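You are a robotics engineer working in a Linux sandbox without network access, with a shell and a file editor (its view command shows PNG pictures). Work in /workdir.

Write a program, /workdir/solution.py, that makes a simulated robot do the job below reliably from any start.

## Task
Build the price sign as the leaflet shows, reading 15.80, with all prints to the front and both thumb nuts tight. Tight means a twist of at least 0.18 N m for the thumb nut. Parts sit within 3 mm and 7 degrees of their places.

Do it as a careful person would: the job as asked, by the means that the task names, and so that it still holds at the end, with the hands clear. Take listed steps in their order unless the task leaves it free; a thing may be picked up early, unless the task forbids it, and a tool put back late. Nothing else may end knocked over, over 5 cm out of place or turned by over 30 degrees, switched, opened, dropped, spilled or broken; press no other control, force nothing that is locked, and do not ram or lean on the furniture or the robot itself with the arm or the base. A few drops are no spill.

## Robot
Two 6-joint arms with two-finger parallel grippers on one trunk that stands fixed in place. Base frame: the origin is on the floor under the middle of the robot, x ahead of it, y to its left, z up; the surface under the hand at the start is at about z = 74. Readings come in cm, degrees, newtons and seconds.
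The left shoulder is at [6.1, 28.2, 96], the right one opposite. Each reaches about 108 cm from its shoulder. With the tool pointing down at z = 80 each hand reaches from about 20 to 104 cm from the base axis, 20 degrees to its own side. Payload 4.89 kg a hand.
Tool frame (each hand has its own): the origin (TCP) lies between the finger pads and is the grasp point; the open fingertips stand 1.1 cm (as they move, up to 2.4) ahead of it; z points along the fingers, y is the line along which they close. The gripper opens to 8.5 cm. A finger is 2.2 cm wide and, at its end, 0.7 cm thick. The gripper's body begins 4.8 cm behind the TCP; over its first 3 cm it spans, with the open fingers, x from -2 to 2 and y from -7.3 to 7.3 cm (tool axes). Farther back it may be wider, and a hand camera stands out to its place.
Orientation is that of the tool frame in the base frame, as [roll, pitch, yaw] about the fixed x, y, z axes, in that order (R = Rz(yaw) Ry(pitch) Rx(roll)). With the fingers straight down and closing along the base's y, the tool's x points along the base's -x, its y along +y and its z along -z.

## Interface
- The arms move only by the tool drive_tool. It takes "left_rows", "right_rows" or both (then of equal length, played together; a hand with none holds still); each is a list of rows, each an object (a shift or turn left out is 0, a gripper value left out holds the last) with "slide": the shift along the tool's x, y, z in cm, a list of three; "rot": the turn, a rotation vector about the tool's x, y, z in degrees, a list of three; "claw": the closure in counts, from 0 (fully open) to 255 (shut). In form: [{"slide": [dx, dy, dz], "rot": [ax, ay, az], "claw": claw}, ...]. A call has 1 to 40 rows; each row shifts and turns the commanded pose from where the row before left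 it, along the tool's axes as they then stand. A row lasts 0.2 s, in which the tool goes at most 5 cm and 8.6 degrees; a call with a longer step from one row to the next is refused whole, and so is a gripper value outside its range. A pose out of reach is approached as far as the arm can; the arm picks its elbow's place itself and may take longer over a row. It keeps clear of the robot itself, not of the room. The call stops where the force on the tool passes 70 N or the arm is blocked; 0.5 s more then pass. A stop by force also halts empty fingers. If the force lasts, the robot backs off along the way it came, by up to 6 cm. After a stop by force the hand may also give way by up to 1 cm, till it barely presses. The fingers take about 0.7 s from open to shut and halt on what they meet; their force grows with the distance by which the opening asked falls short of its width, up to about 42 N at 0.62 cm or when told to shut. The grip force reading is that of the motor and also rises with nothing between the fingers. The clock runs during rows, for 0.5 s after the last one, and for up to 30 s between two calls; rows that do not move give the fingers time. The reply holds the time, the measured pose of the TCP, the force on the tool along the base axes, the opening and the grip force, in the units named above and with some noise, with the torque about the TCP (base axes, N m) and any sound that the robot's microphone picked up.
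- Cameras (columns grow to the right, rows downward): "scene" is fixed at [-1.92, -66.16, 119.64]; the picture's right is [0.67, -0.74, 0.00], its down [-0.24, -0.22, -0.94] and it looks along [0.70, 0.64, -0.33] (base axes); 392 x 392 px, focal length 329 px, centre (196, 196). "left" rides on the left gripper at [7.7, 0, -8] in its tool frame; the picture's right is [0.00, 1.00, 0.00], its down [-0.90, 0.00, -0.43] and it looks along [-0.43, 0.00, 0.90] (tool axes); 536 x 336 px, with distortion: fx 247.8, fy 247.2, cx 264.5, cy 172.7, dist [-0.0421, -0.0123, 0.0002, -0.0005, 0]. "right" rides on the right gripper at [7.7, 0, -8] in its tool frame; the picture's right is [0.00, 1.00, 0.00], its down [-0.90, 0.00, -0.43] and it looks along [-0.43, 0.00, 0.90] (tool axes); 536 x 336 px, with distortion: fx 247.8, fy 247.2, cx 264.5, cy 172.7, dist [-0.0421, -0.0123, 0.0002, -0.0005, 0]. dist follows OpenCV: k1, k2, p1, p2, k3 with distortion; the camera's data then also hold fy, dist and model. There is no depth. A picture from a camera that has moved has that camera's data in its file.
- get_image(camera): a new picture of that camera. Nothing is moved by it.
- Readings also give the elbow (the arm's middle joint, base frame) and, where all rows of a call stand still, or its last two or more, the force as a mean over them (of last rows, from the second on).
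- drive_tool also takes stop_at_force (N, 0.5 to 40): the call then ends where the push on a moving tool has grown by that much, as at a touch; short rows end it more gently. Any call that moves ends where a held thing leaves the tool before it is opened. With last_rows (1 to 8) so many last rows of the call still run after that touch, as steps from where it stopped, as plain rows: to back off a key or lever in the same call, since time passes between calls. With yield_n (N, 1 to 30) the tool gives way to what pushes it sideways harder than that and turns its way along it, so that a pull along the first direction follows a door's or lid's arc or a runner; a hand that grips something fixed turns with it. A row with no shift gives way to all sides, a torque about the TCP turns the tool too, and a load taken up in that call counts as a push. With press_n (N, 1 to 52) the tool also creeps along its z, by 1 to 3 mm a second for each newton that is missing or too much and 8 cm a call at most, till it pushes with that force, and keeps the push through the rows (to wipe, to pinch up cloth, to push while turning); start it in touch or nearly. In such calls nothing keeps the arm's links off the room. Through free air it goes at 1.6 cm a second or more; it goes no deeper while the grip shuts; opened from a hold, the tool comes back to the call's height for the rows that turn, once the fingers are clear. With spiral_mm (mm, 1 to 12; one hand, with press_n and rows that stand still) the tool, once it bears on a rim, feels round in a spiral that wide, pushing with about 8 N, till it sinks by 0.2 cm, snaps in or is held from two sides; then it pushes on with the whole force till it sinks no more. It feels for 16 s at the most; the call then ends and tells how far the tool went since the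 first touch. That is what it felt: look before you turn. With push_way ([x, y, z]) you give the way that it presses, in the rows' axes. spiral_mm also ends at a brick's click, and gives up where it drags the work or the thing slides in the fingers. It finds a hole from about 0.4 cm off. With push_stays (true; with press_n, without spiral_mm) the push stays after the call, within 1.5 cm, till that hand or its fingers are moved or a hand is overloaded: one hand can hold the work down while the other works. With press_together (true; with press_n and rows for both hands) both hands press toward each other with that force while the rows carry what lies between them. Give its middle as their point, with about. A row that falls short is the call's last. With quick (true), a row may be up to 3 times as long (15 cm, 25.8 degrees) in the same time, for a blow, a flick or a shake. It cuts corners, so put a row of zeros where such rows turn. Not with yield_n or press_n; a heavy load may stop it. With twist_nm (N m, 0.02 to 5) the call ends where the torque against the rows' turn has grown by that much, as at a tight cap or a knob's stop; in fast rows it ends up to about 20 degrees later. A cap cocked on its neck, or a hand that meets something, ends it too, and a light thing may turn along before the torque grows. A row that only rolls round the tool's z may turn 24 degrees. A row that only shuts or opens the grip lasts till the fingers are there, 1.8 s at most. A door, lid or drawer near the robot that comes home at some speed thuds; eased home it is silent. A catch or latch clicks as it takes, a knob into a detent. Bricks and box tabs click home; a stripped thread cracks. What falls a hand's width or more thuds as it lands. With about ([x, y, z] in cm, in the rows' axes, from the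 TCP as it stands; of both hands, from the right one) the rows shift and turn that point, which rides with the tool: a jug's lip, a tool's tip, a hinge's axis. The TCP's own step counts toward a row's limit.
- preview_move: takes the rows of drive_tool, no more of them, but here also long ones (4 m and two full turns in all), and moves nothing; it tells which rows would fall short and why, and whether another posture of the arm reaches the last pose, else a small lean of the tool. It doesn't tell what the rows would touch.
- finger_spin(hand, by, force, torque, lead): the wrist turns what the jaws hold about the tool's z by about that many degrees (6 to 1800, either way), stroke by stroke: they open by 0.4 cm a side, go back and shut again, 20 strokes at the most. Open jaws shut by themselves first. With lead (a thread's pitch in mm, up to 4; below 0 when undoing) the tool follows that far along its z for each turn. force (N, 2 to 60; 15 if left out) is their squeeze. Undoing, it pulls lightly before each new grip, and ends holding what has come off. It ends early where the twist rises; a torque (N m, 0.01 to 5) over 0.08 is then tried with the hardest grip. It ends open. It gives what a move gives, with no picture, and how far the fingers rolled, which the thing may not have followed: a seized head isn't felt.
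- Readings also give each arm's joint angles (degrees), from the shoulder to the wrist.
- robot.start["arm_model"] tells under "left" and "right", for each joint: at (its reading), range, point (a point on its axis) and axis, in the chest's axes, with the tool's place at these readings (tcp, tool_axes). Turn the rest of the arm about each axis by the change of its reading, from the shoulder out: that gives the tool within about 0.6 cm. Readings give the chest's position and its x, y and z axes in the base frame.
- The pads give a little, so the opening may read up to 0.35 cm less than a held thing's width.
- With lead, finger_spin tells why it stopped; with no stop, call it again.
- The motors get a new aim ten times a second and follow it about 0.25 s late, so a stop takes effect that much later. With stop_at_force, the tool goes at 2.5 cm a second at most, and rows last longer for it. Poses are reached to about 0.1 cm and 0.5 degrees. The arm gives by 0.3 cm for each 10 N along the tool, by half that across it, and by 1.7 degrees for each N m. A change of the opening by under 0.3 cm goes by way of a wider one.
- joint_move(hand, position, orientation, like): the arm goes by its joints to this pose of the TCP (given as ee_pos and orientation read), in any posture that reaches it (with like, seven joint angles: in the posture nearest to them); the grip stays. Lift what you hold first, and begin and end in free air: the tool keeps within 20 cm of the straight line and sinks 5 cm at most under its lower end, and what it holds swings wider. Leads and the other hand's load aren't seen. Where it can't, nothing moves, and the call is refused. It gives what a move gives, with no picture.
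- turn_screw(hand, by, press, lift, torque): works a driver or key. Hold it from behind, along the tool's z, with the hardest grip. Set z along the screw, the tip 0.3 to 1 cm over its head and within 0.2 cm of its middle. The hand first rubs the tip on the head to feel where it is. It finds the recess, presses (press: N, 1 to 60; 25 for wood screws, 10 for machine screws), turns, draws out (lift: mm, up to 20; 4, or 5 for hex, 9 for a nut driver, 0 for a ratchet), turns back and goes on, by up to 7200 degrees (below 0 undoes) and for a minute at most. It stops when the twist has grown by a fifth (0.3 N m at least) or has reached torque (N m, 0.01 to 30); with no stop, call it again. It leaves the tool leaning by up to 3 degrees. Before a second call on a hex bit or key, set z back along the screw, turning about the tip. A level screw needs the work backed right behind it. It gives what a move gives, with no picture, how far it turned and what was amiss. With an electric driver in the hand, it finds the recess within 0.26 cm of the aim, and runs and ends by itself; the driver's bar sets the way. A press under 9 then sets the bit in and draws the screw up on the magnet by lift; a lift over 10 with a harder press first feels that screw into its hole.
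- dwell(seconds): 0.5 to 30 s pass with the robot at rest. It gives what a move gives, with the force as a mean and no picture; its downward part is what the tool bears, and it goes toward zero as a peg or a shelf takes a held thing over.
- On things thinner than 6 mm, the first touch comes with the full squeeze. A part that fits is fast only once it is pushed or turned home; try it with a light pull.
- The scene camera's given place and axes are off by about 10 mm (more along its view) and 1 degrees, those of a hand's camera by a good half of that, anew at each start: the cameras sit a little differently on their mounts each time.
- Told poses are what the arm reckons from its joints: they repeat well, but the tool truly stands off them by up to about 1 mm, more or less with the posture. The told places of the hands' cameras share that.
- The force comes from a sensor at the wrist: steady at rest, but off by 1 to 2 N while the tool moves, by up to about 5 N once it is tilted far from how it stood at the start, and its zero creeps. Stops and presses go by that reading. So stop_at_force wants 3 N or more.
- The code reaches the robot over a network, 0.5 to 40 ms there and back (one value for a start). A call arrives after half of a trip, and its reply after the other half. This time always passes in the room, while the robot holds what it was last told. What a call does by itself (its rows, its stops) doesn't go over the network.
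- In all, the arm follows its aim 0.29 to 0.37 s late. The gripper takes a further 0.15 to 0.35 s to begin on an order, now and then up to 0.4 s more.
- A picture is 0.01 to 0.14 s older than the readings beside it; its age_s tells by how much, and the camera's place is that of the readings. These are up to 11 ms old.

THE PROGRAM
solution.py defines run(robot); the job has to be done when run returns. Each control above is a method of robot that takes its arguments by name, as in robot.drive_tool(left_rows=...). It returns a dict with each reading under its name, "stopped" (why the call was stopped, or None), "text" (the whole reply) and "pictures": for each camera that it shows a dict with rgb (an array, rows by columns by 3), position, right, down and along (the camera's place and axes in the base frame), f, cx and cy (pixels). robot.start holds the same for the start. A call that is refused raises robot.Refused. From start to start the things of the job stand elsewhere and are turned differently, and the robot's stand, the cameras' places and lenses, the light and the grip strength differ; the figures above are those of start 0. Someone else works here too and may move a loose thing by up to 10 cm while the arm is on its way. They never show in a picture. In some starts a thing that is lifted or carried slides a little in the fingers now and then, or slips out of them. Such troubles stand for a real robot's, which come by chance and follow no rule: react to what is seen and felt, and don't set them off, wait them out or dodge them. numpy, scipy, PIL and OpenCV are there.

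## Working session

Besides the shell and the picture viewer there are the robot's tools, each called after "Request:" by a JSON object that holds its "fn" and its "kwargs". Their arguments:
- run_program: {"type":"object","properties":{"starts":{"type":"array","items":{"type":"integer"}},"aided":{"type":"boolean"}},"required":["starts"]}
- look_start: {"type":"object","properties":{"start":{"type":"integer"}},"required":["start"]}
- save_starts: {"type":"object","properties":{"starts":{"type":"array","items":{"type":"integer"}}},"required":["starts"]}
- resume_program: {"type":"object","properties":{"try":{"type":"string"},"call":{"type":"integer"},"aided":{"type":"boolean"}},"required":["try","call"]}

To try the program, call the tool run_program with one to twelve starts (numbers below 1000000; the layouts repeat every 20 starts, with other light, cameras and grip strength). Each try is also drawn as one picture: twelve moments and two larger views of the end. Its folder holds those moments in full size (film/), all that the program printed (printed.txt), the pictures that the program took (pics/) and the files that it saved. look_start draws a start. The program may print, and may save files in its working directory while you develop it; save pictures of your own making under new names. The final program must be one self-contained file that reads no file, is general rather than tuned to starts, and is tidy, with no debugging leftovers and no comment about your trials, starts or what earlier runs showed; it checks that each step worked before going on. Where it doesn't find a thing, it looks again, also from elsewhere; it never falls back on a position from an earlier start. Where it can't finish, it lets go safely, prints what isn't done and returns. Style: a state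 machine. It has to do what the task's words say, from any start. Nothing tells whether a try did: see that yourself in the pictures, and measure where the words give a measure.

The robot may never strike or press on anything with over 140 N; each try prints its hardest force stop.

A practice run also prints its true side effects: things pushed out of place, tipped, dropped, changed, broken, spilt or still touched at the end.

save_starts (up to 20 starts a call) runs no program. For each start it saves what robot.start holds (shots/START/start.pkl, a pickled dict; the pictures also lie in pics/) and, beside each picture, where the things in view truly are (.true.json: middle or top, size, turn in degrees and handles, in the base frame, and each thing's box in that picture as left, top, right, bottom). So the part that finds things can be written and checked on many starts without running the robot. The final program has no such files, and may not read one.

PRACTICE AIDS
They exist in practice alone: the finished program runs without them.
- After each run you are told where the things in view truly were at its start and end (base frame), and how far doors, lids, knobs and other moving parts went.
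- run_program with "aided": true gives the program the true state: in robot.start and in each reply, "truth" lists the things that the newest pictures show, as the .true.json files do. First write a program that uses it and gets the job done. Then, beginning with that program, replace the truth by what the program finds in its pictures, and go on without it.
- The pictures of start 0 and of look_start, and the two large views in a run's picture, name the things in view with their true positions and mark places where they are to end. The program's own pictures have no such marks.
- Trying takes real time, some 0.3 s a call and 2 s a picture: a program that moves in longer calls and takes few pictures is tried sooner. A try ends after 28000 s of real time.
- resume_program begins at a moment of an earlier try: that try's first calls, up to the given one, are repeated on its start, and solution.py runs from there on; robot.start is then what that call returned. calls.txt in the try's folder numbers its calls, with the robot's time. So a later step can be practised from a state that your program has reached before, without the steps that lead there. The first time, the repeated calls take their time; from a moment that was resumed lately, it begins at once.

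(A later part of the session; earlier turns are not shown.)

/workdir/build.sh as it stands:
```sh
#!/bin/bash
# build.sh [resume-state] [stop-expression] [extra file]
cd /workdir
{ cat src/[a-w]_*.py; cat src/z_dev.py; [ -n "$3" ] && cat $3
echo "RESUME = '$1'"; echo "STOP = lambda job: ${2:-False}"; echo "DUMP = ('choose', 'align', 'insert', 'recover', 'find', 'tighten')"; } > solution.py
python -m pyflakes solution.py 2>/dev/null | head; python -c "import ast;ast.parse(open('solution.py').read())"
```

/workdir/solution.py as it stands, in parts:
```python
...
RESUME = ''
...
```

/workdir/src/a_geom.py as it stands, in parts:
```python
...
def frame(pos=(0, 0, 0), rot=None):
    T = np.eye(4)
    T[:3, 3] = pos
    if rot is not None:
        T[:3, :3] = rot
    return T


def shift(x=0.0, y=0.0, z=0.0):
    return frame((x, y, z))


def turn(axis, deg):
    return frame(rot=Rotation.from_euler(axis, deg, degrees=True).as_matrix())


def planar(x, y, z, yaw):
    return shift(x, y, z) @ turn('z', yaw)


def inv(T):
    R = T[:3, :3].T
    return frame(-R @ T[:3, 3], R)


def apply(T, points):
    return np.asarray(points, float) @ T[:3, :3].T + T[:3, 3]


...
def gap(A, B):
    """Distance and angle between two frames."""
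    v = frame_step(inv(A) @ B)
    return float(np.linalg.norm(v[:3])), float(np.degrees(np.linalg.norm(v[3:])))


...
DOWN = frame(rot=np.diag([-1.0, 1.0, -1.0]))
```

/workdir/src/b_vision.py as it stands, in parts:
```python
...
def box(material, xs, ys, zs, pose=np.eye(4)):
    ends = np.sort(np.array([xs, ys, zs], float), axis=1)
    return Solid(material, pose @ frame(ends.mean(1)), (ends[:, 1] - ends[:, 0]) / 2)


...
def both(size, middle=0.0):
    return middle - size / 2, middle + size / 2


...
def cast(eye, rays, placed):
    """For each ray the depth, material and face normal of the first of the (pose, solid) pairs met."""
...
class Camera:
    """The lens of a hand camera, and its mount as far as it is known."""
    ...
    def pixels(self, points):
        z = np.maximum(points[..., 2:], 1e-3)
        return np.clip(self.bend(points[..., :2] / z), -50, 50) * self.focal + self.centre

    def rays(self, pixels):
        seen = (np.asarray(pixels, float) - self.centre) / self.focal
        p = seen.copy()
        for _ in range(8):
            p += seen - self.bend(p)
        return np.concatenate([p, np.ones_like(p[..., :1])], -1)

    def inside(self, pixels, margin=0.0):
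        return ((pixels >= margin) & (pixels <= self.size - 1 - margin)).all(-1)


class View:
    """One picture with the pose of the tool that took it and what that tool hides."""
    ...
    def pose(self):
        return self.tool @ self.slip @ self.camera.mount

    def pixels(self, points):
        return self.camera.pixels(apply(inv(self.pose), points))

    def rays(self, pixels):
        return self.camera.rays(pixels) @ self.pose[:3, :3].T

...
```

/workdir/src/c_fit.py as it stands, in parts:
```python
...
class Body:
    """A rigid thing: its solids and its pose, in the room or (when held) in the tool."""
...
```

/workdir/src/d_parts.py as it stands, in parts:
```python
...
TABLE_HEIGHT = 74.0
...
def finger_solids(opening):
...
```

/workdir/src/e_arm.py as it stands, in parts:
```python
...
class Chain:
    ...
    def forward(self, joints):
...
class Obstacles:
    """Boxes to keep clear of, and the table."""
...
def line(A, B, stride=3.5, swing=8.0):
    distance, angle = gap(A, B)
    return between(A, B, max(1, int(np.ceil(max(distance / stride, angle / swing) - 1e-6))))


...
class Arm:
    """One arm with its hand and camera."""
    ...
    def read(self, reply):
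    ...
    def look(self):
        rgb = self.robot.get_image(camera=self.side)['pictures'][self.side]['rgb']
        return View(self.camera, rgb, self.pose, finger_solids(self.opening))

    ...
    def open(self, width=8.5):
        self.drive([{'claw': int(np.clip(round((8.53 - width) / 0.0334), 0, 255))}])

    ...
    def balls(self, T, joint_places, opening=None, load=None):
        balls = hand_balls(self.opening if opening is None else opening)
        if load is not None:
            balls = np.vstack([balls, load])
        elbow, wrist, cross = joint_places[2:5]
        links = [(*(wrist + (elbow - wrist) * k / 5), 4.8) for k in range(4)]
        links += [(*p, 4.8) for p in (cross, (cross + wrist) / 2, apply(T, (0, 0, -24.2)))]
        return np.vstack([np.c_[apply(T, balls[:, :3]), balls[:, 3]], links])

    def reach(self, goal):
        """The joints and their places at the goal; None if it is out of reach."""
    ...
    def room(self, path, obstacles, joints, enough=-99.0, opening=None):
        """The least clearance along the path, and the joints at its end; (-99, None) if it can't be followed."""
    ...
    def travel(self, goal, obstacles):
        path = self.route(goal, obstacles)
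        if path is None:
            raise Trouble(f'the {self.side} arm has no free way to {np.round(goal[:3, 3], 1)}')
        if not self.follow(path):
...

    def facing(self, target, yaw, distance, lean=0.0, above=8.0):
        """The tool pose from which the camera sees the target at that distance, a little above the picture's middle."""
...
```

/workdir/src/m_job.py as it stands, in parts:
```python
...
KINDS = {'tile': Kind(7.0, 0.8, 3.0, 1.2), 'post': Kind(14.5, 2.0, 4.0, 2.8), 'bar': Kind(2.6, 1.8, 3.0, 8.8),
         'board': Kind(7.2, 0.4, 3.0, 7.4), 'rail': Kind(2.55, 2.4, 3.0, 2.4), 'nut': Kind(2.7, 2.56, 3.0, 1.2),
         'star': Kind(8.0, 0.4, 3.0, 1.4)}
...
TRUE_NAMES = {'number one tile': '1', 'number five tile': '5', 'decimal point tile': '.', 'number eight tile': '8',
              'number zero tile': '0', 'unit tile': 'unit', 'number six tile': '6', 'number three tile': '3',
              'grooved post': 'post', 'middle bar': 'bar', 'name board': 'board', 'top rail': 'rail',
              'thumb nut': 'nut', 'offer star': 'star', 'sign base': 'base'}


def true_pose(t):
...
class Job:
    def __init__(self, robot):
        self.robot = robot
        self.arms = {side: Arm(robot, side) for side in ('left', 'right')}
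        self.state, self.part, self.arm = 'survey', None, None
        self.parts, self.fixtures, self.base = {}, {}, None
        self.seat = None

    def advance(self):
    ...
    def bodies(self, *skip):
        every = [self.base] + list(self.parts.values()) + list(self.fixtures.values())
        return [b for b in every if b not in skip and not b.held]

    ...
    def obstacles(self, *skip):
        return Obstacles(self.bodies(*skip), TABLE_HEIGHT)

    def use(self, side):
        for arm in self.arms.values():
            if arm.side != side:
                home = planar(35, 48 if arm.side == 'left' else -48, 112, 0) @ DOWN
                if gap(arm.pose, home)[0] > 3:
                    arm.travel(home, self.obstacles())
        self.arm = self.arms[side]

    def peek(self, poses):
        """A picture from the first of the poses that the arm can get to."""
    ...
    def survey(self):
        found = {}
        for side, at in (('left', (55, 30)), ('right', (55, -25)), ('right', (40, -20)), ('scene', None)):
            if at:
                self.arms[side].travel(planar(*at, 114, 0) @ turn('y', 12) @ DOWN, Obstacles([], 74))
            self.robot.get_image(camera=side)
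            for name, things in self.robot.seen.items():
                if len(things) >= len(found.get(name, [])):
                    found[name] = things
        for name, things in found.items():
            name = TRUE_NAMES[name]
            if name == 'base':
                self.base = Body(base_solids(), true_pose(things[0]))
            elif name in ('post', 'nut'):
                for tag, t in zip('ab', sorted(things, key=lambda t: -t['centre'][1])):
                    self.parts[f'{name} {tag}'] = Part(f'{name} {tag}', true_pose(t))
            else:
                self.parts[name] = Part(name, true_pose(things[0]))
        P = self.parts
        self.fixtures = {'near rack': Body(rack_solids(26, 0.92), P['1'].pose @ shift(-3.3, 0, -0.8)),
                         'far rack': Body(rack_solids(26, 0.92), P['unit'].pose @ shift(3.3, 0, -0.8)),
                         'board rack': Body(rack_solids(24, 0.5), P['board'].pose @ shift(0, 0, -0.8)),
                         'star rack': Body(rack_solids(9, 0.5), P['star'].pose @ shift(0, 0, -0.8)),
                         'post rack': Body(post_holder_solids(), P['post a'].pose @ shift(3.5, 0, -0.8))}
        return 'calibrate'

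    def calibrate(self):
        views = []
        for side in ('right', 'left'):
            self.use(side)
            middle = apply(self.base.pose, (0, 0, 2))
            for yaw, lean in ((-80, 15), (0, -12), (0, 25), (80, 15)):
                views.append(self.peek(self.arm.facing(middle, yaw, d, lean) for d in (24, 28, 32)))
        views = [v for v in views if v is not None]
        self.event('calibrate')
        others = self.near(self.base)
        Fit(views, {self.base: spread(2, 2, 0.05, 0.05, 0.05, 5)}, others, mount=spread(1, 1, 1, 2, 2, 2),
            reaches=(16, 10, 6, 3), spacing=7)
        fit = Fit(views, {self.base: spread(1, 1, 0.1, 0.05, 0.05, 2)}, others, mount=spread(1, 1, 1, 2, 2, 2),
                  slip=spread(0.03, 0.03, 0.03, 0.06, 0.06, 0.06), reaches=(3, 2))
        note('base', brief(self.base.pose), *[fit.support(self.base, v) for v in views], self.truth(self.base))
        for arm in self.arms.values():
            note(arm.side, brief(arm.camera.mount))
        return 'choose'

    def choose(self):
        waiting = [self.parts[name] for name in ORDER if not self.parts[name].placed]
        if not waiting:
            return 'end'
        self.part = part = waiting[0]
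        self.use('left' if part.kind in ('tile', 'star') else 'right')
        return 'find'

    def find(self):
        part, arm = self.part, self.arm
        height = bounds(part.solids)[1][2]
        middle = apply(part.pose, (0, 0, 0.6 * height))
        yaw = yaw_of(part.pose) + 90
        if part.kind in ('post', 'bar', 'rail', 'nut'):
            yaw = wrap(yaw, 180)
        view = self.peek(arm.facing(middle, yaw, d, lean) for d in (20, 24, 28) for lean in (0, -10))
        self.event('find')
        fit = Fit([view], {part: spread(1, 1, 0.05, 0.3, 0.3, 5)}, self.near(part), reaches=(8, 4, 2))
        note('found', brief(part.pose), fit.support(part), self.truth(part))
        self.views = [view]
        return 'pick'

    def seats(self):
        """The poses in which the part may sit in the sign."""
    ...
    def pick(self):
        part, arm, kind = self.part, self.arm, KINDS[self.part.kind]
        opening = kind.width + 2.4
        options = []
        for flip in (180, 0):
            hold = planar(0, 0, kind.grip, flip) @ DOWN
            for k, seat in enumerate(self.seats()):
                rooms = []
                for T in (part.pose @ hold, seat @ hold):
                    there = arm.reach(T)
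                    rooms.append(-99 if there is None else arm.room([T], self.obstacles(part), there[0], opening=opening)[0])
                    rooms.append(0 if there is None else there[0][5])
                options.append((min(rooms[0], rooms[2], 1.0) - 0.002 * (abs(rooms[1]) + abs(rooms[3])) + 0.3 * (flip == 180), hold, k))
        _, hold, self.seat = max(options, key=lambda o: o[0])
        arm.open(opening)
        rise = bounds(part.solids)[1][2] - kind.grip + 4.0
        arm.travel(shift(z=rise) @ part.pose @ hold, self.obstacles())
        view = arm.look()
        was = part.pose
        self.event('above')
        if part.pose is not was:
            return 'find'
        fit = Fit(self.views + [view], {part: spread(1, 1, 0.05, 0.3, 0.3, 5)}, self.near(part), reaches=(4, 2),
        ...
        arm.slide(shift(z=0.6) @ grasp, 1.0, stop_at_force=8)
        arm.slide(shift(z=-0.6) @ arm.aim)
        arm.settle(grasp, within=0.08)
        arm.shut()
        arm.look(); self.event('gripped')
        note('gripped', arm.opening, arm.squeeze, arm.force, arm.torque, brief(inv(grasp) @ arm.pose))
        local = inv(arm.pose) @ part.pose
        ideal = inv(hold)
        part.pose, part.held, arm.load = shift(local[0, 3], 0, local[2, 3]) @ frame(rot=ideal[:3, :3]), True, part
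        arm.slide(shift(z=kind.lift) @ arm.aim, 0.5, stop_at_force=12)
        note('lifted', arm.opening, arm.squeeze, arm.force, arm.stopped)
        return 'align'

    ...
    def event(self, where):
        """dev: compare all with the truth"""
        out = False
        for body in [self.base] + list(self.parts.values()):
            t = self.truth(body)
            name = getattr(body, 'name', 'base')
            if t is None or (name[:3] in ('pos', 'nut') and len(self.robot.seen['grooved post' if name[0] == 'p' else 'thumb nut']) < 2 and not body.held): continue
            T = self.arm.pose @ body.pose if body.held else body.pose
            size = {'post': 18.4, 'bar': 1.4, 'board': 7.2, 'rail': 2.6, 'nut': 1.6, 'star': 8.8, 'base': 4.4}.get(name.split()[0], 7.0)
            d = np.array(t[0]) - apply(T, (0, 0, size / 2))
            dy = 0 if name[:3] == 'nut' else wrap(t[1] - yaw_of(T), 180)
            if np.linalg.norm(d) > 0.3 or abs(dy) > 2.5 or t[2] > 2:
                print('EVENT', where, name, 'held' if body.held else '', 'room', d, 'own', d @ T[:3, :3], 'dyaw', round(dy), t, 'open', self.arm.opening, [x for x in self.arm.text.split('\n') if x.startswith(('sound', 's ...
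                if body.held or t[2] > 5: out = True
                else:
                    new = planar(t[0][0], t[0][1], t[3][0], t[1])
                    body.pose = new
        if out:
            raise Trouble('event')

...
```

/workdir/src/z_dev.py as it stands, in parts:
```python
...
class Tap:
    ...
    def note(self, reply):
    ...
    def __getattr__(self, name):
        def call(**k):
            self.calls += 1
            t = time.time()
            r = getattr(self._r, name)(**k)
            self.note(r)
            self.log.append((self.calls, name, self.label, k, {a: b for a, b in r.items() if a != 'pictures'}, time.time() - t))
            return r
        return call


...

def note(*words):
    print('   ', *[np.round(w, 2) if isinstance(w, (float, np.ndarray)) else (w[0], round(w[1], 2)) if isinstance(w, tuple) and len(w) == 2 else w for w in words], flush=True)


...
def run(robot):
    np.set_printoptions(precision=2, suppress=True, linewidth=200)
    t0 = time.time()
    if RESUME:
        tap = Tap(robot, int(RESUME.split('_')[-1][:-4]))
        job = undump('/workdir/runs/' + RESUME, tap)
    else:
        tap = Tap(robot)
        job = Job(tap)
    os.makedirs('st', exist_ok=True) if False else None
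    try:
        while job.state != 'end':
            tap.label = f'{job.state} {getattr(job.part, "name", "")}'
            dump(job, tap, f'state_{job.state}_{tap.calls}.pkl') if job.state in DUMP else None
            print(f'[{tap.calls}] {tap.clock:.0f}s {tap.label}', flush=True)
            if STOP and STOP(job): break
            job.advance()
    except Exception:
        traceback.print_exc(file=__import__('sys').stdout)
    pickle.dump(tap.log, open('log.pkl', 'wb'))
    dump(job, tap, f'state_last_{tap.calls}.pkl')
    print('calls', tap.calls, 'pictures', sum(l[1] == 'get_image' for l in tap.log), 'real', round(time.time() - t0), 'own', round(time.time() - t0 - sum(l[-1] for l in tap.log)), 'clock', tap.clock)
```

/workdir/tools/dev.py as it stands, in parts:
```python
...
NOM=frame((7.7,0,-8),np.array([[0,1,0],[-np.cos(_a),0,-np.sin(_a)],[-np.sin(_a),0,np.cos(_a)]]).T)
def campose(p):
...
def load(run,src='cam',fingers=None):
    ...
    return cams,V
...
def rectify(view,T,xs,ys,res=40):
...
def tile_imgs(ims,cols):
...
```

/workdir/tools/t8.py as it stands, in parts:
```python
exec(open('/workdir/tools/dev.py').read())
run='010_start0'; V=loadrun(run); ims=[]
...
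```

```bash
cd /workdir; python - <<'E'
import pickle
L=pickle.load(open('/workdir/runs/016_start1/log.pkl','rb'))
for l in L[-8:]:
    r=l[4]; print(l[0],l[1],len(l[3].get('left_rows',[])),{k:v for k,v in l[3].items() if 'rows' not in k},r.get('left_ee_pos'),r.get('left_orientation'),r.get('left_ft_force'),r.get('left_joint angles'),r.get('stopped'), [x for x in r['text'].split('\n') if not x.startswith(('left','right','chest','clock','stopped'))][:2], l[3].get('left_rows',[0])[0])
E
grep -h EVENT runs/016_start[14]/printed.txt | cut -c1-250; grep -h "stopped \|gripped" runs/016_start4/printed.txt | cut -c1-150
```

```text
93 drive_tool 1 {} [71.75, 43.83, 89.67] [179.9, 0.0, 163.6] [-0.4, 0.1, 0.3] [-13.3, 28.6, 0.0, 91.2, 119.8, 90.1, -29.7] None [] {'claw': 160}
94 drive_tool 13 {} [69.72, 44.25, 85.99] [179.9, 0.3, -105.6] [0.0, 0.3, 0.6] [-14.1, 29.0, 0.0, 97.0, 126.0, 90.3, 60.3] None ['the left forearm leant on something, up to 30 N'] {'slide': [0.17269686093261072, -0.0010362701904895744, 0.3130010651517665], 'rot': [-0.00044573255641530885, 0.00023475486733996032, -7.562076650132986]}
95 get_image 0 {'camera': 'left'} None None None None None ['taken'] 0
96 drive_tool 4 {'stop_at_force': 8} [69.71, 44.21, 82.83] [179.8, 0.1, -105.8] [0.0, 0.8, 0.7] [-14.1, 31.7, 0.0, 98.2, 129.8, 90.1, 60.1] None ['the left forearm leant on something, up to 31 N'] {'slide': [-0.0007440978617481164, 0.012524186073946453, 0.8317530141716531], 'rot': [0.001377480546801862, -0.0006191364758016721, 0.10450719268202194]}
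97 drive_tool 1 {} [69.68, 44.23, 82.15] [179.8, 0.2, -105.9] [-0.2, 0.8, 0.5] [-14.1, 32.3, 0.0, 98.5, 130.7, 90.2, 60.0] None ['the left forearm leant on something, up to 28 N'] {'slide': [0.0, 0.0, 0.5999999999999943], 'rot': [0.0, 0.0, 0.0]}
98 drive_tool 1 {} [69.58, 44.3, 81.94] [179.9, 0.3, -106.1] [-0.7, 0.1, 0.8] [-14.2, 32.3, 0.0, 98.9, 131.2, 90.2, 59.7] None ['the left forearm leant on something, up to 30 N'] {'slide': [-0.17971590760500789, 0.23244746319301868, 0.29825474009145125], 'rot': [0.0, 0.0, 0.0]}
99 drive_tool 1 {} [69.54, 44.22, 81.88] [179.8, 0.0, -106.0] [-0.4, 0.1, 0.6] [-14.3, 32.4, 0.0, 98.8, 131.0, 90.0, 59.7] None ['the left forearm leant on something, up to 53 N', 'hardest press of base, trunk or arm so far: 53 N'] {'slide': [-0.13933346151111436, 0.11725519762160275, 0.0882547400914433], 'rot': [0.09888171083220204, 0.3003710670358003, -0.42662814802148336]}
100 drive_tool 1 {} [69.62, 44.29, 81.91] [180.0, 0.2, -105.6] [-0.5, -0.1, 0.6] [-14.4, 32.3, 0.0, 99.0, 131.4, 90.1, 60.1] None ['the left forearm leant on something, up to 59 N', 'hardest press of base, trunk or arm so far: 59 N'] {'slide': [-0.22805056174494354, 0.09870712958455385, 0.0268897336929399], 'rot': [0.20170270781402935, 0.0015028449035823495, -0.32583952615607964]}
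    gripped 0.88 26.6 [ 0.1 -0.3  0. ] [0.03 0.01 0.01] [ 0.02 -0.05  0.06 -0.2   0.   -0.13]
    stopped stopped in row 22 (l [1.3 0.  0.7] [ 0.06 -0.11  0.07] [ 0.   -0.06 -0.05 -0.22  0.08 -0.15]
    gripped 0.88 26.6 [-0.2 -0.1 -0.4] [ 0.   -0.06  0.06] [-0.    0.05  0.03  0.1  -0.2  -0.12]
    stopped stopped in row 22 (l [ 0.1 -0.2  0.9] [-0.02  0.01  0.04] [-0.01 -0.03 -0.12 -0.04  0.18 -0.14]
    gripped 0.79 26.8 [1. 0. 0.] [ 0.04 -0.06  0.03] [-0.01 -0.01 -0.05 -0.1  -0.1  -0.12]
    stopped stopped in row 22 (l [0.4 0.1 0.3] [-0.01  0.02  0.03] [ 0.01 -0.01 -0.07 -0.06 -0.12 -0.15]
    gripped 0.92 26.3 [0.7 0.2 0.1] [-0.02  0.03  0.07] [ 0.03  0.05 -0.06 -0.    0.   -0.12]
    stopped stopped in row 22 (l [ 0.  -0.5  0.6] [ 0.08 -0.02  0.02] [-0.02 -0.05 -0.02 -0.06  0.07  0.22]
    gripped 0.92 26.4 [ 0.5  0.  -0.2] [-0.02  0.08  0.06] [-0.01  0.04  0.07  0.1   0.2  -0.11]
    stopped stopped in row 22 (l [ 0.2 -0.2  0.8] [0.03 0.01 0.02] [-0.01 -0.03 -0.05  0.13 -0.05  0.15]
    gripped 0.79 26.4 [-0.5 -0.2 -0.2] [0.   0.03 0.  ] [-0.01 -0.    0.03  0.    0.2   0.1 ]
    stopped None [ 0.1 -0.4  4.2] [0.08 0.03 0.02] [-0.02  0.01 -0.12  0.03  0.05 -0.03]
    gripped 2.0 26.8 [-0.3  0.1 -0.6] [-0.02 -0.03  0.01] [-0.03 -0.01  0.03 -0.1   0.1  -0.02]
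    stopped stopped in row 38 (r [0.3 0.3 0.6] [-0.11  0.02  0.01] [-0.01 -0.04 -0.12 -0.16 -0.05 -0.06]
    gripped 2.0 27.0 [-0.6  0.1  0. ] [-0.02 -0.09  0.02] [ 0.01  0.   -0.04 -0.1  -0.1  -0.18]
    stopped stopped in row 38 (r [0.5 0.2 1. ] [-0.07  0.1   0.02] [ 0.01 -0.05 -0.03 -0.33  0.05 -0.07]
    gripped 1.8 26.7 [-0.7  0.2  1. ] [-0.07  0.1   0.05] [-0.02  0.05 -0.02  0.1  -0.2  -0.24]
    stopped stopped in row 18 (r [-0.8  0.4  0.8] [-0.12 -0.1   0.01] [-0.01 -0.04 -0.11 -0.03  0.15  0.3 ]
    gripped 0.4 22.6 [-1.1  0.   0.4] [-0.03  0.06 -0.01] [ 0.02 -0.02 -0.    0.1  -0.1  -0.09]
    stopped stopped in row 4 (ri [-0.3  0.7  0.7] [-0.08  0.    0.01] [ 0.01  0.01 -0.04 -0.07  0.06  0.09]
    gripped 2.4 26.9 [ 0.1  0.5 -0.4] [-0.08 -0.04  0.  ] [-0.01 -0.   -0.03  0.2   0.    0.22]
    stopped stopped in row 34 (r [-0.1  0.8  0.2] [-0.09  0.   -0.01] [-0.01  0.04 -0.1   0.07  0.04  0.03]
    gripped 2.6 27.0 [ 0.6 -0.2  1. ] [0.   0.09 0.01] [-0.02  0.    0.04  0.   -0.2  -0.  ]
    stopped stopped in row 18 (r [0.6 1.2 1.1] [-0.15  0.05  0.01] [-0.   -0.05  0.47 -0.17  0.26  0.23]
    check stopped in row 4 (right hand): the torque grew by the amount asked; the commanded pose is now the measured one 2.1
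    gripped 2.6 27.0 [0.3 1.2 1.7] [-0.19  0.04  0.02] [ 0.    0.01 -0.09 -0.1   0.    0.  ]
    stopped stopped in row 19 (r [-0.1  0.6  1. ] [-0.09  0.02  0.01] [ 0.05 -0.03  0.46 -0.13 -0.06  0.25]
    check stopped in row 3 (right hand): the torque grew by the amount asked; the commanded pose is now the measured one 1.6
    gripped 0.4 23.1 [-0.8 -0.4 -0.3] [-0.01  0.13 -0.01] [ 0.06 -0.    0.07 -0.1   0.2  -0.19]
    stopped None [-0.2  0.1  3.6] [0.07 0.04 0.01] [ 0.01  0.04 -0.16 -0.07 -0.24  0.08]
```

View /workdir/runs/016_start1/film.png

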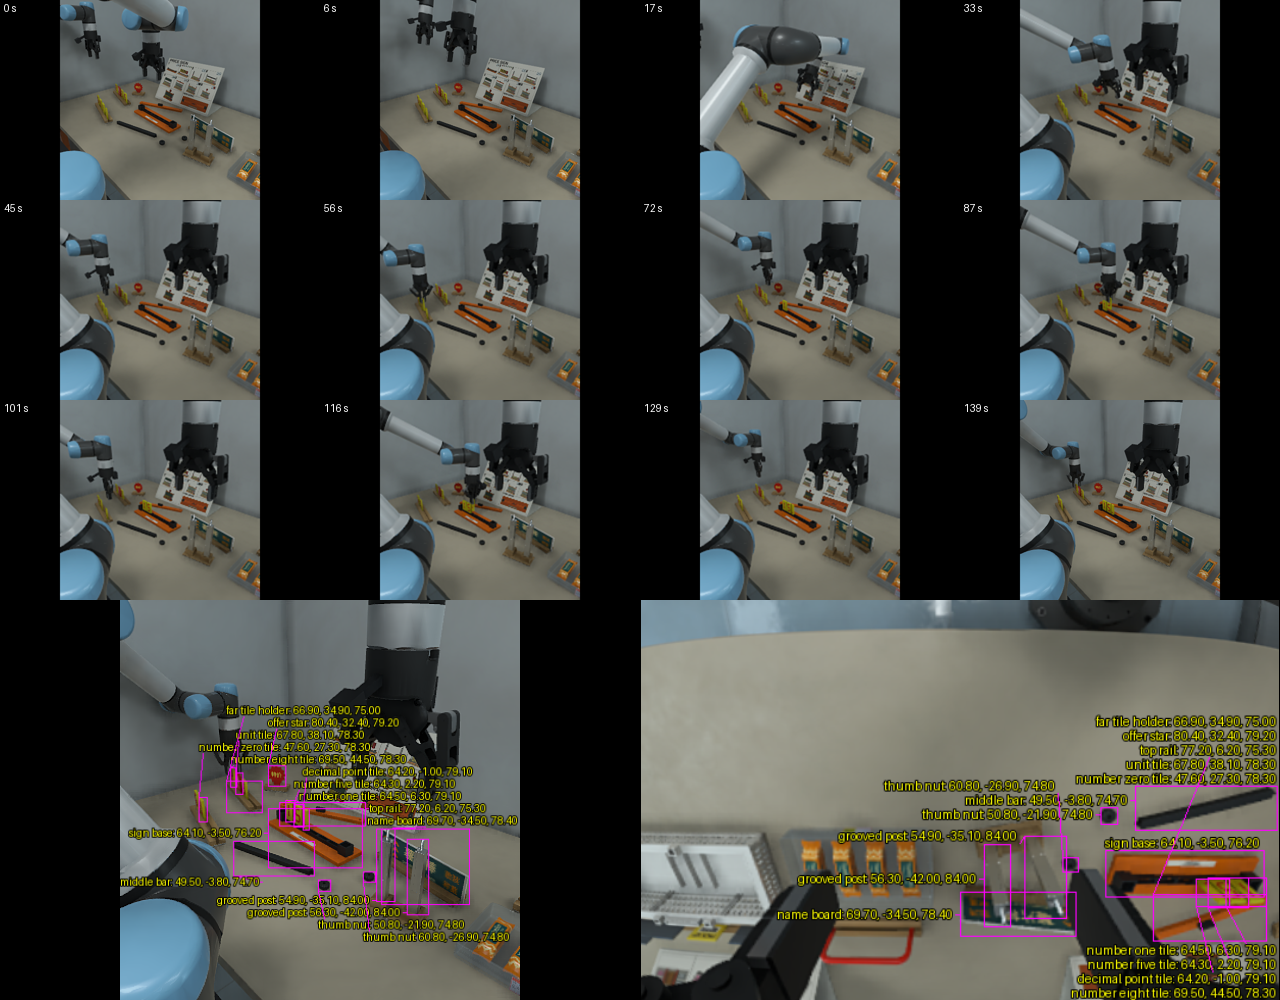

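```bash
cd /workdir; python - <<'E'
import pickle,glob
for run in ('010_start0','011_start0','016_start1','016_start4'):
  for l in pickle.load(open(f'/workdir/runs/{run}/log.pkl','rb')):
    r=l[4]; x=[x for x in r['text'].split('\n') if not x.startswith(('left','right','chest','clock','stopped','taken','fingers','strokes'))]
    if x and l[1]!='get_image': print(run,l[0],l[2],x,r.get('left_ee_pos'),r.get('left_elbow'),r.get('right_elbow'))
E
```

```text
016_start1 94 pick 8 ['the left forearm leant on something, up to 30 N'] [69.72, 44.25, 85.99] [26.19, 46.31, 133.19] [-11.2, -27.39, 132.1]
016_start1 96 pick 8 ['the left forearm leant on something, up to 31 N'] [69.71, 44.21, 82.83] [27.81, 46.8, 132.1] [-11.2, -27.39, 132.1]
016_start1 97 pick 8 ['the left forearm leant on something, up to 28 N'] [69.68, 44.23, 82.15] [28.22, 46.89, 131.91] [-11.2, -27.39, 132.1]
016_start1 98 pick 8 ['the left forearm leant on something, up to 30 N'] [69.58, 44.3, 81.94] [28.22, 46.89, 131.91] [-11.2, -27.39, 132.1]
016_start1 99 pick 8 ['the left forearm leant on something, up to 53 N', 'hardest press of base, trunk or arm so far: 53 N'] [69.54, 44.22, 81.88] [28.22, 46.89, 131.91] [-11.2, -27.39, 132.1]
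016_start1 100 pick 8 ['the left forearm leant on something, up to 59 N', 'hardest press of base, trunk or arm so far: 59 N'] [69.62, 44.29, 81.91] [28.19, 46.99, 131.91] [-11.19, -27.48, 132.09]
```

```bash
cd /workdir; cat > tools/t9.py <<'E'
exec(open('/workdir/tools/dev.py').read())
ims=[]
for s in range(20):
    st=pickle.load(open(f'shots/{s}/start.pkl','rb')); p=st['pictures']['left']
    v=View(Camera(p,NOM.copy()),p['rgb'],campose(p)@inv(NOM),[])
    T=planar(0,0,74,-90)  # picture right = -y, up = +x
    im=rectify(v,T,(-80,10),(35,125),3.6)
    x=np.arange(-80,10,1/3.6);y=np.arange(125,35,-1/3.6); P=np.stack([*np.meshgrid(x,y),np.zeros((len(y),len(x)))],-1)
    im[~v.camera.inside(v.pixels(apply(T,P)))]=0
    im=im.astype(np.uint8)[...,::-1].copy()
    for Y in (50,60,70): u=int((80-Y)*3.6); cv2.line(im,(u,0),(u,400),(0,0,255),1)
    for X in (90,100,110): u=int((125-X)*3.6); cv2.line(im,(0,u),(400,u),(0,0,255),1)
    cv2.putText(im,str(s),(5,318),0,.7,(0,255,0),2); ims.append(im)
cv2.imwrite('v/a.png',tile_imgs(ims,5))
E
python tools/t9.py
```

```text
(no output)
```

View /workdir/v/a.png

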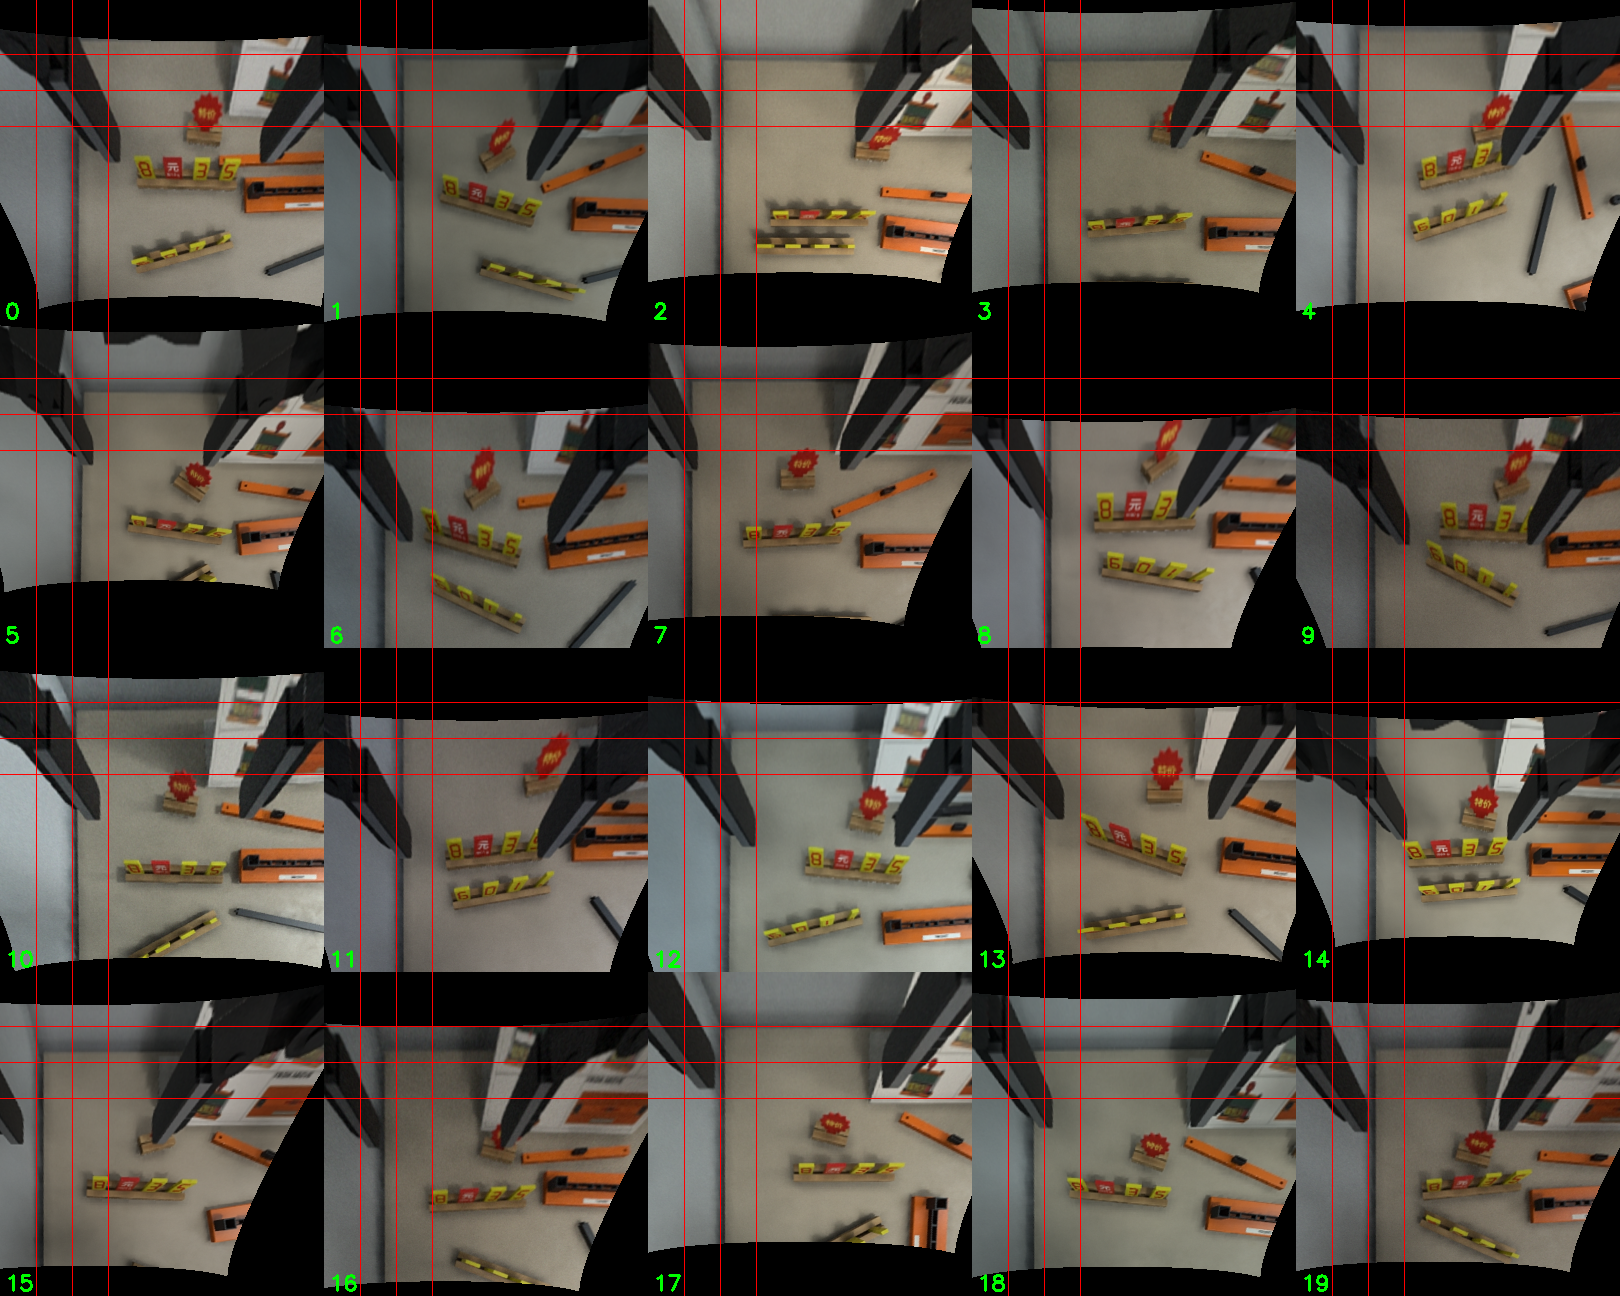

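```bash
cd /workdir
cat > src/f_map.py <<'E'


# ---------------------------------------------------------------- finding things on the table

def open_sight(view):
    """1 where the picture shows the room, 0 where it shows the hand itself."""
    width, height = view.camera.size
    grid = np.stack(np.meshgrid(np.arange(2, width, 4), np.arange(2, height, 4)), -1)
    depth = cast(view.pose[:3, 3], view.rays(grid.reshape(-1, 2)), [(view.tool, s) for s in view.fingers])[0]
    free = cv2.erode(np.isinf(depth).reshape(grid.shape[:2]).astype(np.uint8), np.ones((3, 3)))
    return cv2.resize(free, (width, height), interpolation=cv2.INTER_NEAREST).astype(np.float32)


class Map:
    """What several views show of a stretch of the table, laid out as seen from above."""

    def __init__(self, views, xs, ys, cell=0.3):
        self.views, self.cell = views, cell
        self.xs, self.ys = np.arange(*xs, cell), np.arange(*ys, cell)
        self.sights = [open_sight(v) for v in views]

    def gather(self, images, z):
        """The mean of the images over the level z above the table, and how many of them show each cell."""
        x, y = np.meshgrid(self.xs, self.ys)
        points = np.stack([x, y, np.full_like(x, TABLE_HEIGHT + z)], -1)
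        total, count = 0.0, 0.0
        for view, sight, image in zip(self.views, self.sights, images):
            pixels = view.pixels(points).astype(np.float32)
            seen = cv2.remap(sight, pixels, None, cv2.INTER_NEAREST) * view.camera.inside(pixels, 1)
            total = total + np.atleast_3d(cv2.remap(image, pixels, None, cv2.INTER_LINEAR)) * seen[..., None]
            count = count + seen
        return total / np.maximum(count, 1)[..., None], count


def table_edges(views):
    """Where the table ends at the back (x) and on the left (y): there its warm colour gives way to the walls'."""
    area = Map(views, (30, 135), (25, 90), 0.4)
    warmth, count = area.gather([(v.rgb[..., 0] - v.rgb[..., 2]) / (v.rgb.sum(2) + 20) for v in views], 0.0)
    warmth = np.ma.array(warmth[..., 0], mask=count == 0)

    def drop(values, places, axis):
        steps = np.ma.median(np.ma.diff(values, axis=axis), axis=1 - axis).filled(0)
        return places[np.convolve(steps, np.ones(5), 'same').argmin()]

    left = drop(warmth[:, area.xs < 95], area.ys, 0)
    return drop(warmth[area.ys < left - 2], area.xs, 1), left
E
cat > tools/t10.py <<'E'
exec(open('/workdir/tools/dev.py').read())
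for s in range(20):
    st=pickle.load(open(f'shots/{s}/start.pkl','rb')); p=st['pictures']['left']
    v=View(Camera(p,NOM.copy()),p['rgb'],campose(p)@inv(NOM),finger_solids(8.5))
    print(s,np.round(table_edges([v]),1),end='; ')
class R:
    start=pickle.load(open('shots/1/start.pkl','rb'))
    def get_image(s,camera): return s.start
a=Arm(R(),'left'); print(a.chain.forward(np.array([-14.1,31.7,98.2,129.8,90.1,60.1]))[1])
im=v.rgb.copy(); im[open_sight(v)==0]*=(2.5,1,1); cv2.imwrite('v/a.png',np.clip(im,0,255).astype(np.uint8)[...,::-1])
E
python tools/t10.py
```

```text
0 [81.2 58.2]; 1 [108.4  57.8]; 2 [66.8 59. ]; 3 [108.  59.]; 4 [116.4  63. ]; 5 [106.   57.4]; 6 [66.8 63. ]; 7 [44.  67.4]; 8 [78.  57.8]; 9 [74.8 57.4]; 10 [107.6  58.2]; 11 [73.2 58.2]; 12 [101.6  57. ]; 13 [49.2 59.8]; 14 [71.2 57.4]; 15 [102.8  68.2]; 16 [103.2  63. ]; 17 [109.2  58.6]; 18 [103.2  63. ]; 19 [103.6  57.8]; [[  6.     42.     95.98 ]
 [  9.357  28.619  95.98 ]
 [ 27.827  46.765 132.141]
 [ 57.005  54.091 106.999]
 [ 60.09   41.775 106.999]
 [ 69.77   44.22   96.976]]
```

View /workdir/v/a.png

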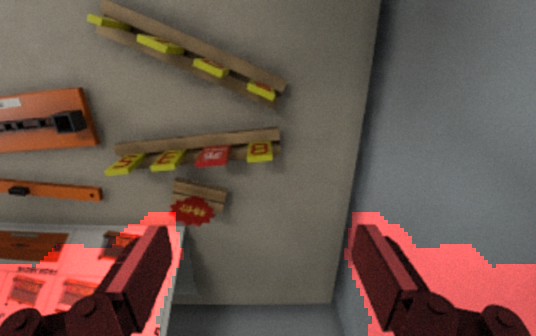

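```bash
cd /workdir; python - <<'E'
s=open('src/e_arm.py').read()
s=s.replace("links = [(*(wrist + (elbow - wrist) * k / 5), 4.8) for k in range(4)]","links = [(*(wrist + (elbow - wrist) * k / 5), 5.0 if k < 5 else 7.5) for k in range(6)]")
open('src/e_arm.py','w').write(s)

s=open('src/z_dev.py').read()
s=s.replace("""    print('   ', *[np.round""","""    print('   ', *[np.round""").replace("else w for w in words], flush=True)","else w for w in words], flush=True, file=NOTES)")
s=s.replace("def note(*words):","NOTES = None\n\n\ndef note(*words):")
s=s.replace("    t0 = time.time()\n    if RESUME","    global NOTES\n    NOTES = open('notes.txt', 'w')\n    t0 = time.time()\n    if RESUME")
s=s.replace("{tap.label}', flush=True)","{tap.label}', flush=True, file=NOTES)")
s=s.replace("        traceback.print_exc(file=__import__('sys').stdout)","        traceback.print_exc(file=NOTES); NOTES.flush(); print('CRASH', tap.label, traceback.format_exc().strip().split('\\n')[-1])")
s=s.replace("""            self.note(r)
            self.log""","""            self.note(r)
            extra = [x for x in r['text'].split('\\n') if not x.startswith(('left', 'right', 'chest', 'clock', 'stopped', 'taken', 'fingers', 'strokes'))]
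            if extra and name != 'get_image': note('HEARD', self.calls, extra); print('HEARD', self.calls, self.label, extra)
            self.log""")
open('src/z_dev.py','w').write(s)

s=open('src/m_job.py').read()
s=s.replace("'sign base': 'base'}","'sign base': 'base'}\nHOMES = {'left': planar(31, 35, 112, 0) @ DOWN, 'right': planar(35, -48, 112, 0) @ DOWN}\nSURVEY = {'left': ((43, 29), (67, 29), (55, 5)), 'right': ((43, -33), (67, -33), (57, -12))}")
s=s.replace("""                home = planar(35, 48 if arm.side == 'left' else -48, 112, 0) @ DOWN
                if gap(arm.pose, home)[0] > 3:
                    arm.travel(home, self.obstacles())""","""                if gap(arm.pose, HOMES[arm.side])[0] > 3:
                    self.arm = arm
                    arm.travel(HOMES[arm.side], self.obstacles())""")
s=s.replace("""        return Obstacles(self.bodies(*skip), TABLE_HEIGHT)""","""        idle = [Body([box('unknown', (-5, 10.5), both(16), (-40, 2.5))], HOMES[arm.side]) for arm in self.arms.values()
                if arm is not self.arm]
        return Obstacles(self.bodies(*skip) + self.room + idle, TABLE_HEIGHT)""")
s=s.replace("        self.seat = None\n","        self.seat, self.room = None, []\n")
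s=s.replace("        return [b for b in every if b not in skip and not b.held]","        return [b for b in every if b is not None and b not in skip and not b.held]")
a=s.index("        for side, at in (('left'"); b=s.index("        for name, things in found.items():")
s=s[:a]+'''        views = []
        self.arms['right'].travel(HOMES['right'], Obstacles([], 94))
        for side in ('left', 'right'):
            self.use(side)
            for x, y in SURVEY[side]:
                self.arm.travel(planar(x, y, 109, 0) @ turn('y', 12) @ DOWN, Obstacles([], 100))
                views.append(self.arm.look())
                for name, things in self.robot.seen.items():
                    if name in TRUE_NAMES and len(things) >= len(found.get(name, [])):
                        found[name] = things
        back, left = table_edges(views)
        note('edges', back, left)
        self.room = [Body([box('unknown', (-60, 160), (0, 30), (-70, 150))], shift(0, left, TABLE_HEIGHT)),
                     Body([box('unknown', (0, 30), (-160, 160), (-70, 150))], shift(back, 0, TABLE_HEIGHT)),
                     Body([box('unknown', (0, 10), (-86, -40), (0, 30))], shift(back - 22, left, TABLE_HEIGHT) @ turn('y', 27))]
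'''+s[b:]
s=s.replace("""        self.use('left' if part.kind in ('tile', 'star') else 'right')
        return 'find'
""","""        self.use(max(self.arms, key=lambda side: self.best_grip(self.arms[side])[0]))
        return 'find'

    def best_grip(self, arm):
        \"\"\"The best way for the arm to hold the part, as (score, tool pose in the part's frame, seat).\"\"\"
        part, kind, busy = self.part, KINDS[self.part.kind], self.arm
        self.arm = arm
        obstacles, self.arm = self.obstacles(part), busy
        options = []

        def ease(T, rise):
            there = arm.reach(T)
            if there is None or arm.reach(shift(z=rise) @ T) is None:
                return -99.0, 0.0
            joints = there[0]
            strain = 0.002 * abs(joints[5]) + 0.01 * max(0, 60 - joints[2])
            return arm.room([T], obstacles, joints, opening=kind.width + 2.4)[0], strain

        for lean in (0, -8, 8, -15, 15, -22, 22) if part.kind in ('tile', 'star', 'board', 'post') else (0,):
            for flip in (180, 0):
                hold = planar(0, 0, kind.grip, flip) @ turn('y', lean) @ DOWN
                here = ease(part.pose @ hold, kind.lift + 5)
                for k, seat in enumerate(self.seats()):
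                    there = ease(seat @ hold, kind.entry + 6)
                    score = min(here[0], 1.8) + min(there[0], 1.0) - here[1] - there[1] - 0.03 * abs(lean)
                    options.append((score + 0.3 * (flip == 180), hold, k, here[0], there[0], lean, flip))
        return max(options, key=lambda option: option[0])
""")
a=s.index("        options = []\n        for flip in (180, 0):\n            hold = planar(0, 0, kind.grip, flip) @ DOWN"); b=s.index("        arm.open(opening)")
s=s[:a]+"        _, hold, self.seat, *info = self.best_grip(arm)\n        note('grip', arm.side, np.array(info))\n"+s[b:]
s=s.replace("shift(local[0, 3], 0, local[2, 3]) @ frame(rot=ideal[:3, :3])","shift(local[0, 3], 0, local[2, 3]) @ frame(rot=ideal[:3, :3])")
s=s.replace("print('EVENT', where,","note('EVENT'); print('EVENT', self.robot.calls, self.robot.label, where,")
s=s.replace("for d in (20, 24, 28) for lean in (0, -10))","for d in (20, 24, 28) for lean in (0, -10) for yaw in (yaw, yaw + 25, yaw - 25, yaw + 50, yaw - 50))")
s=s.replace("for yaw, lean in ((-80, 15), (0, -12), (0, 25), (80, 15)):\n                views.append(self.peek(self.arm.facing(middle, yaw, d, lean) for d in (24, 28, 32)))","for yaw, lean in ((-80, 15), (0, -12), (0, 25), (80, 15)):\n                views.append(self.peek(self.arm.facing(middle, yaw, d, lean - less) for less in (0, 10) for d in (24, 28, 32)))")
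open('src/m_job.py','w').write(s)
E
./build.sh
```

```text
(no output)
```

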